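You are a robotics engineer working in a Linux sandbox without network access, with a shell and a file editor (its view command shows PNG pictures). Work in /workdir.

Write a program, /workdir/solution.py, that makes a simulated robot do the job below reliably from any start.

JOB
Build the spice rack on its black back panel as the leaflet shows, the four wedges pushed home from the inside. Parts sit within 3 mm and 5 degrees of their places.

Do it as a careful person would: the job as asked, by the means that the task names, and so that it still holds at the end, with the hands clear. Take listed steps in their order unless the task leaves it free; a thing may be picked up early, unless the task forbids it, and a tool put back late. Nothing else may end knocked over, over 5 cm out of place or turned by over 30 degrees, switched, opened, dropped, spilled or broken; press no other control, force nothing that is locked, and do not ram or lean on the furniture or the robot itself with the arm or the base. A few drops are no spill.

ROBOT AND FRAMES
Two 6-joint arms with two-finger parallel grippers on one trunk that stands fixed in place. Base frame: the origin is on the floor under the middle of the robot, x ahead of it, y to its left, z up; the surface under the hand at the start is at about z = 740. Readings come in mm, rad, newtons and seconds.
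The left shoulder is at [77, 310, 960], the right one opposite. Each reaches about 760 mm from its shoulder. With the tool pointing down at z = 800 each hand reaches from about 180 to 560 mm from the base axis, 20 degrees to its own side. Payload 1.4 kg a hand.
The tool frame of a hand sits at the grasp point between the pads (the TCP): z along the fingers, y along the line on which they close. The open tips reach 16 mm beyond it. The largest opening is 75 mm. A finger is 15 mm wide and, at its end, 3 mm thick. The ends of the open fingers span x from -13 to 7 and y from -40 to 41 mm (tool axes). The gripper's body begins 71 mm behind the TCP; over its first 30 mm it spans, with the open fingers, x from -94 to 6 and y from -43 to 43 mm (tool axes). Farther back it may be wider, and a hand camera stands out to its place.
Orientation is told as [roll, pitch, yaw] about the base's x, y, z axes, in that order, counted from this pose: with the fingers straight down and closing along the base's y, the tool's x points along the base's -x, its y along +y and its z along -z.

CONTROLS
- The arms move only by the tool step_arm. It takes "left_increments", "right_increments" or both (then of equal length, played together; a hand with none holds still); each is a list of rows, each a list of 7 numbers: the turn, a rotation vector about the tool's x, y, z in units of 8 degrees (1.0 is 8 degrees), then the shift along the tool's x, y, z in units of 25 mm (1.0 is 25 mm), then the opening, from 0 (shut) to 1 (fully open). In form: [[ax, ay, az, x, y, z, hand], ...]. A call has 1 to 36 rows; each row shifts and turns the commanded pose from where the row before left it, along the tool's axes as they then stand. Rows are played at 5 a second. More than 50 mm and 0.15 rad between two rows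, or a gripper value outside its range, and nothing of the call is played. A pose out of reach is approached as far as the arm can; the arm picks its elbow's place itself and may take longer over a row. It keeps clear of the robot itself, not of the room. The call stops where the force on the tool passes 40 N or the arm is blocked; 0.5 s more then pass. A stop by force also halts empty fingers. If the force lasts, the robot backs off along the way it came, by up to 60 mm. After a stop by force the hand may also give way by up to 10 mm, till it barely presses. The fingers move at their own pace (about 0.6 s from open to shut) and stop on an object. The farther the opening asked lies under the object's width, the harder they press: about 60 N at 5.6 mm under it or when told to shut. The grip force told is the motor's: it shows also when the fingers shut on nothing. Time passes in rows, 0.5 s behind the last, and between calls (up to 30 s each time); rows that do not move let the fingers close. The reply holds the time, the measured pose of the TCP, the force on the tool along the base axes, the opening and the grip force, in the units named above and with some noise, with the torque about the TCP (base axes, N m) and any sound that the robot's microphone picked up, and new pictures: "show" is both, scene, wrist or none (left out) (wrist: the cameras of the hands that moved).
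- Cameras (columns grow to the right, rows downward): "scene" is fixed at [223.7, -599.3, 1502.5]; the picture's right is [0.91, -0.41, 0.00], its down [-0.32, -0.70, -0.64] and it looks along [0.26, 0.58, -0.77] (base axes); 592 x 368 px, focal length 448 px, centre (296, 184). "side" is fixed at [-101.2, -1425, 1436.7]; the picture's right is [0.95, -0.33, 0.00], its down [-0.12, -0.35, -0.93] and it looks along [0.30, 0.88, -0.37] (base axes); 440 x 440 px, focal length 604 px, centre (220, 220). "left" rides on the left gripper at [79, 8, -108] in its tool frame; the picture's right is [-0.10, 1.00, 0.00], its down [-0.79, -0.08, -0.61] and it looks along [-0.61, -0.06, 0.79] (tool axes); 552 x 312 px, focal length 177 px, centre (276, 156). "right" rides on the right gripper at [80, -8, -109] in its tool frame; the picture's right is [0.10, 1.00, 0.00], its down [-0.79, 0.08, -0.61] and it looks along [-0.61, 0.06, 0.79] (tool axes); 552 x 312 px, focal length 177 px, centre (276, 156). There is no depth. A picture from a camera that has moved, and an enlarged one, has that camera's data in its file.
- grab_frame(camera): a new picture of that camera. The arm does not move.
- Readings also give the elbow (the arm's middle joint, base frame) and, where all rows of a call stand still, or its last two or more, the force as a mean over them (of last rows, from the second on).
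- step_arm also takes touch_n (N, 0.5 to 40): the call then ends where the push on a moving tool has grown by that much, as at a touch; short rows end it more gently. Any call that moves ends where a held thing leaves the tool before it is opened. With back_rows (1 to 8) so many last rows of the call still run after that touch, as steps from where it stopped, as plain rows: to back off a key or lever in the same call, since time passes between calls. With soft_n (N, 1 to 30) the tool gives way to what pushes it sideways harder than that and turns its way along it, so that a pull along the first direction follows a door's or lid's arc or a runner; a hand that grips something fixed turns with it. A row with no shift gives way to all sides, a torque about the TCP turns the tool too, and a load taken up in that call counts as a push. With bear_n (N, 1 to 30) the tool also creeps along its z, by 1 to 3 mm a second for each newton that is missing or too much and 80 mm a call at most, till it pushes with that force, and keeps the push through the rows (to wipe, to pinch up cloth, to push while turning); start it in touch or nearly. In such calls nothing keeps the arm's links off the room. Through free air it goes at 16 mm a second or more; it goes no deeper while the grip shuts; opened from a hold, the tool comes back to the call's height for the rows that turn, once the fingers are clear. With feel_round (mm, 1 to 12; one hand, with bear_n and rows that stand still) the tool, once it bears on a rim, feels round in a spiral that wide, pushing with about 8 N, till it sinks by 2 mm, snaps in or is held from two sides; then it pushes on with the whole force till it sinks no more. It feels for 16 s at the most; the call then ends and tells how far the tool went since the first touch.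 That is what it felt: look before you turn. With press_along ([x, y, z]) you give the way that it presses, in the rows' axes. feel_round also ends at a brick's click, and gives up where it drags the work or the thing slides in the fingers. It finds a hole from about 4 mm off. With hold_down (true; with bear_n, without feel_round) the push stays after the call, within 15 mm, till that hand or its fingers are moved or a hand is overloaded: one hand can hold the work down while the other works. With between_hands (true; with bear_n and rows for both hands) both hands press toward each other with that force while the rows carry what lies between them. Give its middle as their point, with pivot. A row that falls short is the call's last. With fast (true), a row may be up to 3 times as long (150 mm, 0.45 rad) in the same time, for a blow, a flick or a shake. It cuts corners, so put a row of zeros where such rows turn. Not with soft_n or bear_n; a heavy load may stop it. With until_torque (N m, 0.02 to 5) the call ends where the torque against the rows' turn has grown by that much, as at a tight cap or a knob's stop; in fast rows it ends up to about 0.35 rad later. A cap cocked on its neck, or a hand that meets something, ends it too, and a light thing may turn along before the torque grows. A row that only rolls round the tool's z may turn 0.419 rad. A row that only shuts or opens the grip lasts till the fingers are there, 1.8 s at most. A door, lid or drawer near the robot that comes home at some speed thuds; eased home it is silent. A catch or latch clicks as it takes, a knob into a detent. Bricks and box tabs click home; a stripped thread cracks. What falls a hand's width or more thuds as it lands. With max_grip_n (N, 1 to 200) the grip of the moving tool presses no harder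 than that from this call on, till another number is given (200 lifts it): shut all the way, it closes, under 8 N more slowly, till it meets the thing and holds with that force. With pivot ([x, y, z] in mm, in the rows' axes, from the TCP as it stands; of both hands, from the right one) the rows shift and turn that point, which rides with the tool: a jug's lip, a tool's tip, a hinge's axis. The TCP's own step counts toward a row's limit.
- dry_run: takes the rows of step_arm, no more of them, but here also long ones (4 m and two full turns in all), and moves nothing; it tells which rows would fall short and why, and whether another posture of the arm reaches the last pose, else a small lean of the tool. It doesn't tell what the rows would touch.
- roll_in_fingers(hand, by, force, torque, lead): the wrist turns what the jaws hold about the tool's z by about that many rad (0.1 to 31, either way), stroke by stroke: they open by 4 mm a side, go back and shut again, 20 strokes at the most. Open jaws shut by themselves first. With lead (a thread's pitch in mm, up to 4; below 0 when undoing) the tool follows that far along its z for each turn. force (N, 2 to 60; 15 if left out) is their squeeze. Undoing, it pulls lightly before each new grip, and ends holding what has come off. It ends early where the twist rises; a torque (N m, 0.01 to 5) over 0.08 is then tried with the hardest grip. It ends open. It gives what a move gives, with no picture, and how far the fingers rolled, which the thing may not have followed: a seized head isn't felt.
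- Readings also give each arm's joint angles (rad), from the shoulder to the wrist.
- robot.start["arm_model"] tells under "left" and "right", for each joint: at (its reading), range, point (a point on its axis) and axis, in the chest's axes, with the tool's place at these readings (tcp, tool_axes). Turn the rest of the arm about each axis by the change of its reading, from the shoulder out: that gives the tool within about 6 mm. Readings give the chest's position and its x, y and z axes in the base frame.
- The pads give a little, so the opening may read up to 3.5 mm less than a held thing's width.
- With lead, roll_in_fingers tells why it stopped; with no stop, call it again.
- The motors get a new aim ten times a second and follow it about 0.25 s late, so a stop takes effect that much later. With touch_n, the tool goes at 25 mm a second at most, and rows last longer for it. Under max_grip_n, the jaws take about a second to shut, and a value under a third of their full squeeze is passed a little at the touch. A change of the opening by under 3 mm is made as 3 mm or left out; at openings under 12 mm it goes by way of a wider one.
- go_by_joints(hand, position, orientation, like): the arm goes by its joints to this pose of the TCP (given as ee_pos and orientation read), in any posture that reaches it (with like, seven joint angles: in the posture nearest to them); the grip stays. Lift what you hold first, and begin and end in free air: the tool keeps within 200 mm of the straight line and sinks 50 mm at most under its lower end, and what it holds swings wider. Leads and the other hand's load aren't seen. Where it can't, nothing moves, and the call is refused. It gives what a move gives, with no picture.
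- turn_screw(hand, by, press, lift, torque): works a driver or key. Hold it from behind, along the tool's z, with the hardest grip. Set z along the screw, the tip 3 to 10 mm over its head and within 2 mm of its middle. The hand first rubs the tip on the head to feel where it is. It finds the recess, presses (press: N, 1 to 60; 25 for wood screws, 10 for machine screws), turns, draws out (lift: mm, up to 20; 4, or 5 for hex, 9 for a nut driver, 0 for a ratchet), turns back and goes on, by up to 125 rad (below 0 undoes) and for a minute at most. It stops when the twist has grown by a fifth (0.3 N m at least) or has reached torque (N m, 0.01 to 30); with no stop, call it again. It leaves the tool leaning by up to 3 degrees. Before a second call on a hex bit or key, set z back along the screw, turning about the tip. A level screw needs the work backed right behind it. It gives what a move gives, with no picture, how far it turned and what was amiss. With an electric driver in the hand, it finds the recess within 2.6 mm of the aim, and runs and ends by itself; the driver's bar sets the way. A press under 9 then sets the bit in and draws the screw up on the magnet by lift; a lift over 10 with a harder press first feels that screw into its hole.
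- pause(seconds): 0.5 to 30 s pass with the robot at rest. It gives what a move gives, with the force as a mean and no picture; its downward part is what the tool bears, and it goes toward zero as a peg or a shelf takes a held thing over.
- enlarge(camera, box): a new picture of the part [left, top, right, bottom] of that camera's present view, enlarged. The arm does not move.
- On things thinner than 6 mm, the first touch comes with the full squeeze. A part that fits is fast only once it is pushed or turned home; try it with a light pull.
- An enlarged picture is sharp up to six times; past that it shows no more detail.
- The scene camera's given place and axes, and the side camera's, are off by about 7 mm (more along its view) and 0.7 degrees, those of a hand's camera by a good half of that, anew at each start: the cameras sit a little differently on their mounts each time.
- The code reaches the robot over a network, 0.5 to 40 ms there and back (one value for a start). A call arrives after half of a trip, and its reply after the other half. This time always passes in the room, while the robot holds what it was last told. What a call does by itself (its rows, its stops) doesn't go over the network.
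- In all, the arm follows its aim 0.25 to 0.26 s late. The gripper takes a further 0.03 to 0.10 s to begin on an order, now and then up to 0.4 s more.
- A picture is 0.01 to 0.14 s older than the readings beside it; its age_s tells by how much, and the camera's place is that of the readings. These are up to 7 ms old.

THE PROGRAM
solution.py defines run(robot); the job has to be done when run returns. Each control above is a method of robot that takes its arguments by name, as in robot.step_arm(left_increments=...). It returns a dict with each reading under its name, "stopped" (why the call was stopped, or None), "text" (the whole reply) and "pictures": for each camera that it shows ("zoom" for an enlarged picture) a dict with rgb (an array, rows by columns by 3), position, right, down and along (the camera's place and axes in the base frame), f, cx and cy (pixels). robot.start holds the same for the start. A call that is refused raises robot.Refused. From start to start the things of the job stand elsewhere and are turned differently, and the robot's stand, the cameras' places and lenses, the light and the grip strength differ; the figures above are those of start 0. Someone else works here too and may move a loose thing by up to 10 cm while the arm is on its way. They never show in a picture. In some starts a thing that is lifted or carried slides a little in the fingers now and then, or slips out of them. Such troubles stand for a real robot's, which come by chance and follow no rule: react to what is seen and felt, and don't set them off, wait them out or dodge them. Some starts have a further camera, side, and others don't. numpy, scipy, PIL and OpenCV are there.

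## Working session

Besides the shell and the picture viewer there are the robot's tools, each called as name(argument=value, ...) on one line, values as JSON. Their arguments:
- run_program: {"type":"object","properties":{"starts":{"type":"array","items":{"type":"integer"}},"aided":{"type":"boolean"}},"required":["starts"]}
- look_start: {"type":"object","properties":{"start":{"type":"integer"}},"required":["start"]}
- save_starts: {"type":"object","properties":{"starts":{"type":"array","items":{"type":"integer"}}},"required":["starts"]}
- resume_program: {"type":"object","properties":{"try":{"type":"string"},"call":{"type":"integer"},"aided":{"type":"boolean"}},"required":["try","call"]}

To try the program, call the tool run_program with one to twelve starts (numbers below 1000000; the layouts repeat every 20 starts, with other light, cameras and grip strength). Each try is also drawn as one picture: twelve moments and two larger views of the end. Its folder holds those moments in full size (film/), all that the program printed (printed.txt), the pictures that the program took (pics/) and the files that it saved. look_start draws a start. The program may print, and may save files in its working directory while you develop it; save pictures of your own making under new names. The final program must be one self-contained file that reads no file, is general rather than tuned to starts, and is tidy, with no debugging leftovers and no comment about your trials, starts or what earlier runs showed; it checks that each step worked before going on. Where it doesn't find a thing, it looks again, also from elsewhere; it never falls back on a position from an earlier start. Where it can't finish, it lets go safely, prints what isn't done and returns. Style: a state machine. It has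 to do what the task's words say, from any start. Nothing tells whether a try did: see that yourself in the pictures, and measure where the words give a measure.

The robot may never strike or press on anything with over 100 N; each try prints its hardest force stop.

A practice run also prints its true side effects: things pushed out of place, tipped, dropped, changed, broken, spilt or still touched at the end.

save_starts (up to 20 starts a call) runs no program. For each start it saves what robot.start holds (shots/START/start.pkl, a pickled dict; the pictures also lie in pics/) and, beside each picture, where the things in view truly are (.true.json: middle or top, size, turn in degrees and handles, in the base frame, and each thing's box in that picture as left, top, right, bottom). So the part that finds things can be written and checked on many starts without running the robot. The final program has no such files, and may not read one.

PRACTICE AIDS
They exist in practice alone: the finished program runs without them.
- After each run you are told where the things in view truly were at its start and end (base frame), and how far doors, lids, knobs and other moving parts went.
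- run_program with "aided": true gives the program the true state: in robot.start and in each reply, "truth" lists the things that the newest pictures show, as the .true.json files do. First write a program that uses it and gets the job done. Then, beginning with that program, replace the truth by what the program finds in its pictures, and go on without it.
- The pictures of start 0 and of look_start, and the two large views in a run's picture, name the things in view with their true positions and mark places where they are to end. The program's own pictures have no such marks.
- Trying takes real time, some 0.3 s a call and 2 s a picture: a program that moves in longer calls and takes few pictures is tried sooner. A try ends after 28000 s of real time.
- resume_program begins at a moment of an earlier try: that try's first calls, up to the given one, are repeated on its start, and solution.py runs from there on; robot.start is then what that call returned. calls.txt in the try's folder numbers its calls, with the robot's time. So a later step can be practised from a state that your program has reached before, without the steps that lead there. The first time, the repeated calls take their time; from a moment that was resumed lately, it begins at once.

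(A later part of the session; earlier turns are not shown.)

```bash
cd /workdir; cat src/g_job.py
```

```text
# ---------------------------------------------------------------- the joints of the rack

# The leading edge's offset from its place, the part's tilt, and the force to push with.
Stroke = collections.namedtuple("Stroke", "offset tilt force", defaults=[(0, 0, 0), (0, 0, 0)])

# A run-up to a pose just short of a touch, which is aimed by eye to within the slack; the pushes that follow;
# and for each end of the leading edge how near its place these have to bring it.
Stage = collections.namedtuple("Stage", "run_up aim slack pushes depths")


def straight_in(aim, way, slack, pushes, depths):
    return Stage(aim._replace(offset=np.subtract(aim.offset, 12 * np.array(way))), aim, slack, pushes, depths)


def home(force, ends):
    return Stage(None, None, None, [Stroke((0, 0, 0), force=force)], [1.5] * ends)


def swaying(stroke, force):
    return [stroke._replace(force=np.add(stroke.force, way * np.array(force))) for way in (1, -1, 0)]


class Fitting:
    """How a part is worked into its place, in the axes of that place. A leading edge of the part goes in first,
    with the part tilted; a push to the side then finds the wall of the hole, and the part is straightened.
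    The whole can be mirrored. A part that slides in over a bed first feels the bed's height."""

    def __init__(self, entry, way, sway, ends, mirrors, stages, bed=None):
        self.entry, self.way, self.sway, self.ends = shift(*entry), np.array(way), sway, np.array(ends, float)
        self.mirrors, self.stages, self.bed = [np.array(m) for m in mirrors], stages, bed

    def pose(self, mirror, stroke):
        """The part's pose relative to its place."""
        R = (rot("x", stroke.tilt[0]) @ rot("y", stroke.tilt[1]) @ rot("z", stroke.tilt[2]))[:3, :3] * np.outer(mirror, mirror)
        lead = self.ends[0] * mirror
        return pose(lead + stroke.offset * mirror, R) @ shift(*-lead)

    def misses(self, mirror, wanted, actual):
        """For each end of the leading edge, the way from where it is to where it should be."""
        return apply(wanted, self.ends * mirror) - apply(actual, self.ends * mirror)

    def stage_at(self, mirror, actual):
        """The number of the first stage that a part at this pose has not passed."""
        misses = self.misses(mirror, np.eye(4), actual)
        astray = np.abs(misses[:, self.way == 0]).max(1) > 4
        passed = [(np.isinf(s.depths) | (misses @ self.way < s.depths) & ~astray).all() for s in self.stages]
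        return (passed + [False]).index(False)

    def play(self, scale=1.0):
        """Covariance of a part that is in its place, but perhaps not quite home."""
        return spread(0.2 + 2 * np.abs(self.way), [0.3, 0.8, 0.2]) * scale ** 2


DOWNWARD, OUTWARD = (0, 0, -1), (1, 0, 0)


def halving_joint(half_span, entry):
    return Fitting((0, 0, entry), DOWNWARD, (2, 0, 0), [(half_span, 0, -30), (-half_span, 0, -30)], [(1, 1, 1)], [
        straight_in(Stroke((0, 0, 63)), DOWNWARD, (0.6, 0.6, 1.3), [Stroke((0, 0, 53))], (56.5, 56.5)),
        straight_in(Stroke((0, 0, 33)), DOWNWARD, (0.6, 1.0, 1.3), [Stroke((0, 0, 24))], (27.5, 27.5)),
        home((0, 0, -4), 2)])


FITTINGS = {
    SIDE: Fitting((0, 0, 38), DOWNWARD, (0, 1.5, 0), [(-60, 6, -49), (69, 6, -49)], [(1, 1, 1), (1, -1, 1)], [
        straight_in(Stroke((0, -1.6, 14), (-11, 0, 0)), DOWNWARD, (0.5, 0.6, 1.2), [
            Stroke((0, -1.6, 9.6), (-11, 0, 0)),
            Stroke((0, 0, 9), (-11, 0, 0), (0, 1.8, 0)),
            Stroke((0, 0, 5.5), (-5, 0, 0), (0, 1.2, 0))], (8.3, 8.3)),
        home((0, 0, -4), 2)]),
    SHELF: halving_joint(SIDE_X, 104),
    DIVIDER: halving_joint(45, 84),
    RAIL: Fitting((0, 0, 50), DOWNWARD, (2.2, 0, 0), [(106, 0, -4.5), (-106, 0, -4.5)], [(1, 1, 1), (-1, 1, 1)], [
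        straight_in(Stroke((1.8, 0, 29), (0, 9, 0)), DOWNWARD, [(0.7, 1.0, 1.2), (2, 2, 4)], [
            Stroke((1.8, 0, 23.7), (0, 9, 0)),
            Stroke((0, 0, 23), (0, 9, 0), (-1.8, 0, 0)),
            Stroke((0, 0, 21.5), (0, 4.5, 0), (-0.8, 0, 0))], (24.5, np.inf)),
        Stage(Stroke((0, 0, 21.5), (0, 4.5, 0)), Stroke((0, 0, 21.5), (0, 2.3, 0)), [(2, 2, 2), (0.6, 1.3, 1.5)],
              swaying(Stroke((0, 0, 22.5), (0, 0.2, 0)), (2.2, 0, 0)) + [Stroke((0, 0, 22.5), (0, -0.9, 0))], (25.5, 24.3)),
        home((0, 0, -4), 2)]),
    WEDGE: Fitting((-42, 0, 26), OUTWARD, (0, 1.5, 0), [(23, 4.5, -11)], [(1, 1, 1), (1, -1, 1)], [
        straight_in(Stroke((-34, -2, 1.4), (0, 3, -12)), OUTWARD, (2, 0.8, 0.55), [
            Stroke((-28, -2, 1.4), (0, 3, -12)),
            Stroke((-27.5, 0, 1.4), (0, 3, -12), (0.4, 1.3, 0)),
            Stroke((-24, 0, 1), (0, 2, -4), (0.8, 0.8, 0)),
            Stroke((-17, 0, 0.6), (0, 1, 0), (1, 0, 0))], [24.5]),
        home((2.5, 0, 0), 1)], bed=Stroke((-40, -2, 0), (0, 5, -12))),
}


class Slot:
    """A place on the back panel, the ways round that a part may sit in it, and the part that sits there."""

    def __init__(self, board, place, turns=(0,)):
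        self.board, self.places = board, [place @ rot("z", turn) for turn in turns]
        self.part, self.place, self.pressings = None, None, 0

    def is_home(self):
        if self.part is None:
            return False
        misses = FITTINGS[self.board].misses(1, self.place, self.part.local)
        return np.linalg.norm(misses, axis=1).max() < 1.8


def leaflet_order():
    return ([Slot(SIDE, shift(x, 0, 43.5) @ rot("z", 90)) for x in (-SIDE_X, SIDE_X)]
            + [Slot(SHELF, shift(0, y, 36), (0, 180)) for y in SHELF_Y]
            + [Slot(DIVIDER, shift(0, np.mean(SHELF_Y), 36), (90, -90))]
            + [Slot(RAIL, shift(0, y, 70.5), (0, 180)) for y in RAIL_Y]
            + [Slot(WEDGE, rot("z", turn) @ shift(SIDE_X + 1, way * y, 86)) for turn, way in ((0, 1), (180, -1)) for y in RAIL_Y])


class Errand:
    """One move of one part with one grasp: into a slot, given the place in it, or else to a pose on the bench."""

    def __init__(self, cost, hands, costs, part, target, slot=None):
        self.choice = np.unravel_index(costs.argmin(), costs.shape)
        self.cost, self.hand, self.grasp = cost, hands[self.choice[0]], GRASPS[part.board][self.choice[1]]
        self.part, self.target, self.slot = part, target, slot
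        self.fitting, self.mirror, self.trim = FITTINGS.get(part.board), None, np.eye(4)
        self.stage, self.jams = None, 0


# ---------------------------------------------------------------- choosing what to do

class Planner:
    """Knows which part sits where, and chooses the next errand."""

    def __init__(self, work):
        self.work, self.hands, self.slots = work, work.hands, leaflet_order()
        self.stopovers, self.bad_spots = collections.Counter(), []
        self.distrust = {board: np.zeros((2, len(choices))) for board, choices in GRASPS.items()}

    @property
    def back(self):
        return self.work.back

    def mounted(self):
        return [slot.part for slot in self.slots if slot.part]

    def loose(self, *boards):
        return [t for t in self.work.standing(*self.mounted()) if t.board in boards]

    def open_slots(self):
        """The slots that the leaflet's present step has still to fill."""
        empty = [slot for slot in self.slots if not slot.part]
        return [slot for slot in empty if slot.board is empty[0].board]

    def forget(self, part):
        self.work.remove(part)
        for slot in self.slots:
            slot.part = None if slot.part is part else slot.part

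    def building_site(self):
        """Where the back panel should lie so that both hands reach every joint: the farther aside, the nearer."""
        def best_x(y):
            return 428 - abs(y) / 2

        T = self.back.world
        square = 90 * np.sign(yaw_of(T))
        fixed = self.work.obstacles(self.back, *self.loose(RAIL, WEDGE))
        if -45 < T[0, 3] - best_x(T[1, 3]) < 15 and abs(yaw_of(T) - square) < 10 and fixed.room_for(BACK, T) > 6:
            return T
        sites = [shift(best_x(y), y, T[2, 3]) @ rot("z", square) for y in range(-120, 121, 4)]
        return max(sites, key=lambda S: min(fixed.room_for(BACK, S), 40) - 0.05 * abs(S[1, 3]))

    def way_to(self, site):
        """Poses for the back panel on its way to the site, turning early or late as the holders allow."""
        T, fixed = self.back.world, self.work.obstacles(self.back, *self.loose(RAIL, WEDGE))
        steps, turn = np.linspace(0, 1, 13), wrap(yaw_of(site) - yaw_of(T))
        ways = [[shift(*(T[:3, 3] + s * (site - T)[:3, 3])) @ rot("z", yaw_of(T) + turn * s ** power) for s in steps]
                for power in (1, 0.5, 2)]
        return max(ways, key=lambda way: sum(min(fixed.room_for(BACK, S), 10) for S in way))

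    def rack_before(self, board, site):
        """The rack as it will stand at the site when the turn of this kind of part has come."""
        earlier = itertools.takewhile(lambda slot: slot.board is not board, self.slots)
        return [Node(site, None, BACK)] + [Node(site @ s.places[0], None, s.board) for s in earlier]

    def placing_costs(self, slots, site, obstacles):
        """For each way of filling one of the slots: the slot, the place, and the costs for each hand and grasp.
        A wedge can be steered into its hole only while the hand's camera is on the side of its tip."""
        board = slots[0].board
        fine_work = np.array([np.inf if board is WEDGE and g.tool[0, 0] < 0.5 else g.cost for g in GRASPS[board]])
        return [(slot, place, access(self.hands, board, site @ place, obstacles, fine_work, site @ place @ FITTINGS[board].entry))
                for slot in slots for place in slot.places]

    def taking_costs(self, part, obstacles):
        return access(self.hands, part.board, part.world, obstacles, self.distrust[part.board])

    def spots_for(self, part, keep_free=()):
        """Where a part can be put down: on the bench, or on the back panel while no shelf is on it."""
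        spots = self.work.bench.spots(part.board, self.work.standing(part) + list(keep_free))
        if part.board is SIDE:
            obstacles = self.work.obstacles(part)
            poses = [self.back.world @ shift(x, 0, 55) @ rot("z", yaw) for x in (-20, 0, 20) for yaw in range(0, 360, 15)]
            spots += [(T, 0.5) for T in poses if obstacles.room_for(SIDE, T) > 25]
        return [(T, drawback + 6 * sum(np.all(np.array(gap(T, bad)) < (70, 50)) for bad in self.bad_spots)) for T, drawback in spots]

    def stopover_errand(self, part, taking, site, later, keep_free=(), last=True):
        """The move of a part to a spot from which it can be mounted among the later obstacles, or None.
        If this need not be its last stopover, any spot will do where a hand that can mount it reaches it well."""
        slots = [slot for slot in self.slots if slot.board is part.board and not slot.part]
        rack = Obstacles(self.rack_before(part.board, site) + self.mounted())
        placing = np.min([costs for _, _, costs in self.placing_costs(slots, site, rack)], axis=0)
        if not last:
            placing = placing.min(1, keepdims=True) + [grasp.cost for grasp in GRASPS[part.board]]
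        cost, costs, T = stopover(self.hands, part.board, self.spots_for(part, keep_free), taking, placing,
                                  self.work.obstacles(part), later)
        return None if T is None else Errand(cost + 2 + 4 * self.stopovers[part], self.hands, costs, part, T)

    def clearing_errand(self, site):
        """The move of a rail or wedge that is in the back panel's way, or that the rack would put out of reach."""
        way = self.way_to(site)
        for part in self.loose(RAIL, WEDGE):
            neighbours = [t for t in self.work.standing(part, self.back) if t.board in FIXTURES + (part.board,)]
            later = Obstacles(neighbours + self.rack_before(part.board, site), self.work.clutter)
            in_the_way = min(Obstacles([part]).room_for(BACK, T) for T in way) < 10 and site is not self.back.world
            if self.stopovers[part] < 2 and (in_the_way or self.taking_costs(part, later).min() > 7):
                errand = self.stopover_errand(part, self.taking_costs(part, self.work.obstacles(part)), site, later,
                                              [Node(T, None, BACK) for T in way])
                if errand:
                    return errand
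        return None

    def drawing_errand(self, site):
        obstacles, costs = self.work.obstacles(self.back), self.distrust[BACK]
        for T in self.way_to(site)[::6]:
            costs = access(self.hands, BACK, T, obstacles, costs, T)
        return Errand(costs.min(), self.hands, costs, self.back, site) if np.isfinite(costs.min()) else None

    def building_errand(self):
        """The easiest move that brings the leaflet's present step forward."""
        slots, site = self.open_slots(), self.back.world
        ways = self.placing_costs(slots, site, self.work.obstacles())
        taking = {part: self.taking_costs(part, self.work.obstacles(part)) for part in self.loose(slots[0].board)}
        errands = [Errand((taking[part] + placing).min(), self.hands, taking[part] + placing, part, place, slot)
                   for part in taking for slot, place, placing in ways]
        for last, part in itertools.product((True, False), sorted(taking, key=lambda p: taking[p].min())):
            least = taking[part].min() + min(costs.min() for _, _, costs in ways) + (4 if last else 20)
            if least < min(e.cost for e in errands):
                errands += filter(None, [self.stopover_errand(part, taking[part], site, self.work.obstacles(part), last=last)])
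        best = min(errands, key=lambda e: e.cost, default=None)
        if best is None or not np.isfinite(best.cost):
            raise Setback(f"no {NAMES[slots[0].board]} is in sight and in reach")
        return best

    def pressing_errand(self):
        """The grasp on a mounted part that is not quite home, or None."""
        for slot in self.slots:
            if slot.part and not slot.is_home() and slot.pressings < 2:
                slot.pressings += 1
                costs = self.placing_costs([slot], self.back.world, self.work.obstacles(slot.part))
                costs = next(c for _, place, c in costs if place is slot.place)
                if np.isfinite(costs.min()):
                    return Errand(costs.min(), self.hands, costs, slot.part, slot.place, slot)
        return None

    def riddance_errand(self, errand):
        """The move that gets the part of a failed errand out of the hand, or None."""
        taking = np.full_like(self.distrust[errand.part.board], np.inf)
        taking[errand.choice] = 0
        return self.stopover_errand(errand.part, taking, self.back.world, self.work.obstacles(), last=False)


# ---------------------------------------------------------------- the job

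class Job:
    """The state machine. Each state does one step and returns the next state."""

    MOST_STEPS, MOST_SETBACKS, MOST_JAMS, MOST_DRAWINGS, MOST_RIDDANCES = 320, 14, 6, 3, 2
< truncated lines 274-277 >
...ork), self.work.hands, self.work.belief
        self.troubles = (Setback, robot.Refused, np.linalg.LinAlgError)
        self.errand, self.surveys, self.drawings, self.riddances, self.inspections = None, 0, 0, 0, 0

    def run(self):
        state, setbacks = self.prepare, 0
        for _ in range(self.MOST_STEPS):
            try:
                state = state()
            except self.troubles as trouble:
                print("Setback:", trouble)
                self.note(trouble)
                setbacks += 1
                state = self.recover if setbacks <= self.MOST_SETBACKS else None
            if state is None:
                break
        self.finish()

    @property
    def back(self):
        return self.work.back

    def note(self, trouble):
        """Makes the plan shun the grasp and the spot that were in use, and forget a part that has gone."""
        errand = self.errand
        if errand:
            self.plan.distrust[errand.part.board][errand.choice] += 2
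            self.plan.bad_spots += [errand.target] if errand.hand.held and not errand.slot else []
        if isinstance(trouble, Lost) and trouble.part is not self.back:
            self.plan.forget(trouble.part)

    # -- finding things and choosing

    def prepare(self):
        """Finds how each camera sits on its hand, against another background if the fingers do not stand out."""
        for hand in self.hands:
            for heading in (-30, 30, 0):
                if self.work.find_mount(hand):
                    break
                self.work.travel(hand, shift(330, hand.side * 250, 960) @ rot("z", heading) @ DOWN)
        return self.survey

    def survey(self):
        self.surveys, self.errand = self.surveys + 1, None
        missing = Survey.go_round(self.work, self.surveys - 1).run()
        if BACK in missing or missing and self.surveys == 1:
            raise Setback(f"a {NAMES[missing[0]]} cannot be found")
        return self.choose

    def choose(self):
        plan = self.plan
        self.errand = plan.pressing_errand()
        if self.errand:
            return self.take_hold_again
        if not plan.open_slots():
            return self.inspect
        if self.drawings < self.MOST_DRAWINGS:
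            site = plan.building_site()
            self.errand = plan.clearing_errand(site)
            if self.errand:
                return self.pick_up
            self.errand = None if site is self.back.world else plan.drawing_errand(site)
            if self.errand:
                return self.draw_back_near
            self.drawings = self.MOST_DRAWINGS
        self.errand = plan.building_errand()
        return self.pick_up

    # -- moving parts about

    def draw_back_near(self):
        """Pinches the back panel between a slot and its edge and slides it to the building site."""
        back, site, hand, grasp = self.back, self.errand.target, self.errand.hand, self.errand.grasp
        self.drawings += 1
        self.work.close_on(hand, back, grasp)
        asked = back.world
        for _ in range(7):
            distance, angle = gap(back.world, site)
            if distance < 8 and angle < 3:
                break
            T = self.plan.way_to(site)[int(np.ceil(12 * min(1, 45 / distance, 9 / (angle + 0.01))))]
            lead = to_vector(inv(back.world) @ asked)
            asked = T @ from_vector(np.r_[lead[:3].clip(-20, 20), lead[3:].clip(-0.1, 0.1)])
            hand.glide(asked @ grasp.tool, speed=50)
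            back.local = levelled(hand.pose @ inv(grasp.tool), site[2, 3])
            self.belief.put(back, on_bench(5, 3))
            if self.work.look([hand], [back])[back] != SEEN:
                break
        hand.glide(hand.pose)
        self.work.open_and_leave(hand)
        self.belief.widen(back, on_bench(2, 1.5))
        if self.work.look([hand], [back], slips={back: on_bench(10, 6)})[back] != SEEN:
            raise Lost(back)
        return self.choose

    def pick_up(self):
        errand = self.errand
        self.work.take(errand.hand, errand.part, errand.grasp)
        self.work.carry(errand.hand, LIFT @ errand.part.world, speed=50)
        return self.line_up if errand.slot else self.put_down

    def put_down(self):
        self.plan.stopovers[self.errand.part] += 1
        self.work.put_down(self.errand.hand, self.errand.target)
        return self.choose

    # -- working a part into its place

    def place(self):
        return self.back.world @ self.errand.target @ self.errand.trim

    def rack(self):
        return [self.back] + self.plan.mounted()

    def pose_for(self, stroke):
        return self.place() @ self.errand.fitting.pose(self.errand.mirror, stroke)

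    def misses(self, stroke):
        errand = self.errand
        return errand.fitting.misses(errand.mirror, errand.fitting.pose(errand.mirror, stroke), inv(self.place()) @ errand.part.world)

    def look_at_joint(self, play):
        """Looks at the held part and the rack, and returns the stage that the part has got to."""
        errand = self.errand
        self.belief.widen(self.back, on_bench(1.5 * play, 0.6 * play))
        verdicts = self.work.look_at_held(errand.hand, self.rack(), errand.fitting.ends, play)
        if verdicts.pop(errand.part) != SEEN:
            raise Setback(f"a {NAMES[errand.part.board]} cannot be made out in the fingers")
        if SEEN not in verdicts.values():
            raise Lost(self.back)
        return errand.fitting.stage_at(errand.mirror, inv(self.place()) @ errand.part.world)

    def easiest_mirror(self):
        """The way of tilting the part that leaves the arm most room; after a jam, the other way if there is room."""
        errand, obstacles = self.errand, self.work.obstacles()
        hand, fitting = errand.hand, errand.fitting

        def ease(mirror):
            tool = self.place() @ fitting.pose(mirror, fitting.stages[0].pushes[0]) @ inv(errand.part.local)
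            room = min(hand.postures([tool])[1][0], 0.3) + min(obstacles.clearance(tool, hand.width), 3) / 10
            return room - 0.2 * (mirror is errand.mirror and errand.jams % 2 == 0)
        return max(fitting.mirrors, key=ease)

    def line_up(self):
        """Brings the part before its place, and the other hand to where it can watch."""
        errand = self.errand
        hand, fitting, entry = errand.hand, errand.fitting, self.place() @ errand.fitting.entry
        errand.mirror, errand.stage = self.easiest_mirror(), None
        self.work.bring(hand, entry)
        if not fitting.bed:
            poses = [self.pose_for(fitting.stages[0].aim), entry, self.place()]
            tools = np.array(poses) @ inv(errand.part.local)
            self.work.eyes = self.work.watch(hand, [*tools, tools[-1] @ HOVER], apply(poses[0], fitting.ends), entry[:3, 1])
        self.look_at_joint(1.5)
        errand.stage = 0
        return self.feel_bed if fitting.bed else self.insert

    def feel_bed(self):
        """Sets the part's leading edge on the bed that it is to slide over, and notes the height that it shows there."""
        errand = self.errand
        self.work.touch_down(errand.hand, self.pose_for(errand.fitting.bed))
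        self.look_at_joint(0.5)
        errand.trim = errand.trim @ shift(z=-self.misses(errand.fitting.bed)[0, 2])
        return self.insert

    def home_in(self, stage):
        """Runs the held part up to a pose, again and again, until it is felt and seen to end in line.
        The joints stick in small moves, but a run from the same way ends in the same place."""
        hand = self.errand.hand
        for attempt in range(10):
            self.work.carry(hand, *[self.pose_for(stage.run_up)] * 2, self.pose_for(stage.aim), speed=30)
            slack = np.array(stage.slack) * (1 + attempt / 8)
            if (np.abs(self.misses(stage.aim)) < slack).all():
                self.look_at_joint(0.2)
                if (np.abs(self.misses(stage.aim)) < 1.2 * slack).all():
                    break
            if hand.is_bearing():
                break
            hand.allow_for_lag(0.7 if attempt < 3 else 0.4)

    def push(self, strokes):
        """Plays the strokes, and returns the stage that the part has got to."""
        errand, axes = self.errand, self.place()[:3, :3]
        for stroke in strokes:
            T = self.pose_for(stroke)
            push = (axes @ (stroke.force * errand.mirror), apply(T, errand.fitting.ends.mean(0) * errand.mirror))
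            self.work.carry(errand.hand, T, T, speed=35, pushes=[push] * 2)
        return self.look_at_joint(0.7)

    def insert(self):
        """Takes the part through one stage of its way in."""
        errand, fitting = self.errand, self.errand.fitting
        stage = fitting.stages[errand.stage]
        if stage.aim:
            self.home_in(stage)
        reached = self.push(stage.pushes)
        if reached <= errand.stage:
            last = stage.pushes[-1]
            reached = self.push(swaying(last._replace(force=np.multiply(last.force, 1.5)), fitting.sway))
        jammed, errand.stage = reached <= errand.stage, reached
        if reached == len(fitting.stages):
            return self.release
        return self.back_off if jammed else self.insert

    def draw_back_to(self, distance):
        """Draws the part straight back until it is felt and seen to be that far from home."""
        errand, way = self.errand, self.errand.fitting.way
        for _ in range(6):
            left = distance - (self.misses(Stroke((0, 0, 0))) @ way).min()
            if left < 3:
                return
            now = inv(self.place()) @ errand.part.world
            self.work.carry(errand.hand, *[self.place() @ shift(*-min(left, 25) * way) @ now] * 2, speed=40)
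            self.look_at_joint(0.7)
            errand.hand.allow_for_lag(0.5)
        raise Setback(f"a {NAMES[errand.part.board]} does not come back out")

    def back_off(self):
        """After a jam: tries the stage again, the first one from afar. A part that is nearly home is let go."""
        errand, fitting = self.errand, self.errand.fitting
        errand.jams += 1
        if not fitting.stages[errand.stage].aim:
            return self.release if errand.jams >= 3 else self.insert
        if errand.jams >= self.MOST_JAMS:
            raise Setback(f"a {NAMES[errand.part.board]} does not go in")
        if errand.stage > 0:
            return self.insert
        self.draw_back_to(-fitting.entry[:3, 3] @ fitting.way)
        return self.line_up

    def check_seats(self, slots, points):
        """Looks how the slots' parts sit. Those that are home count as exactly there."""
        for slot in slots:
            self.belief.put(slot.part, FITTINGS[slot.board].play())
        slips = {slot.part: FITTINGS[slot.board].play(3) for slot in slots}
        verdicts = self.work.look(self.work.eyes, self.rack(), self.work.close_ups(self.back, points), slips)
        for slot in slots:
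            if slot.is_home():
                slot.part.local = slot.place
                self.belief.put(slot.part, SEATED)
        return verdicts

    def release(self):
        """Lets the part go and looks whether it sits in its place."""
        errand = self.errand
        hand, part, slot, way = errand.hand, errand.part, errand.slot, errand.fitting.way
        short = shift(*-way * max(0, (self.misses(Stroke((0, 0, 0))) @ way).mean()))
        self.work.carry(hand, self.place() @ short)
        slot.part, slot.place = part, errand.target
        self.work.let_go(hand, slot.place @ short, self.back, SEATED)
        self.belief.widen(self.back, on_bench(3, 1.5))
        if self.check_seats([slot], apply(slot.place, errand.fitting.ends))[part] == MISSING:
            raise Lost(part)
        return self.choose

    def take_hold_again(self):
        """Grips a mounted part that is not quite home."""
        errand = self.errand
        self.work.take(errand.hand, errand.part, errand.grasp)
        errand.slot.part, errand.mirror = None, errand.fitting.mirrors[0]
        errand.stage = min(self.look_at_joint(1.0), len(errand.fitting.stages) - 1)
        return self.insert if errand.stage else self.back_off

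    # -- checking, recovering and ending

    def inspect(self):
        """Looks at the whole rack, with each hand from its own end."""
        work, slots = self.work, self.plan.slots
        self.inspections += 1
        for hand in self.hands:
            work.make_way_for(hand)
            end = SIDE_X * np.sign(hand.side * self.back.world[1, 0])
            points = np.array([(end, y, 80) for y in RAIL_Y])
            work.eyes = work.watch(work.other(hand), [work.other(hand).pose], apply(self.back.world, points), self.back.world[:3, 1])
            self.belief.widen(self.back, on_bench(2, 1))
            self.check_seats(slots, points)
        return None if all(slot.is_home() for slot in slots) or self.inspections >= 3 else self.choose

    def recover(self):
        """Frees the hands, and then has the bench looked over."""
        for hand in self.hands:
            if hand.held and hand.is_holding():
                self.riddances += 1
                if self.riddances <= self.MOST_RIDDANCES:
                    return self.set_aside
                hand.lower_until_touch()
            if hand.held:
                part, hand.held = hand.held, None
                self.plan.forget(part)
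            if hand.grasp:
                self.work.open_and_leave(hand)
        self.riddances = 0
        return self.survey

    def set_aside(self):
        """Takes the held part out of the rack and puts it down where it can be taken afresh."""
        errand, fitting = self.errand, self.errand.fitting
        if errand.stage is not None:
            errand.stage = None
            self.draw_back_to(-fitting.entry[:3, 3] @ fitting.way)
        self.work.make_way_for(errand.hand)
        self.errand = self.plan.riddance_errand(errand)
        if self.errand is None:
            self.errand, errand.jams = errand, 0
            return self.line_up if errand.slot else self.put_down
        self.put_down()
        return self.recover

    def finish(self):
        """Lets go of what is still held, on whatever is below it, clears the hands away and tells what is not done."""
        for hand in self.hands:
            with contextlib.suppress(*self.troubles):
                if hand.held:
                    hand.lower_until_touch()
            with contextlib.suppress(*self.troubles):
                hand.held = None
                if hand.grasp:
                    self.work.open_and_leave(hand)
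        for hand in self.hands * 2:
            with contextlib.suppress(*self.troubles):
                self.work.park(hand)
        undone = collections.Counter(NAMES[slot.board] for slot in self.plan.slots if not slot.is_home())
        print("Not done: " + ", ".join(f"{n} x {name}" for name, n in undone.items()) if undone else "The spice rack is built.")
```

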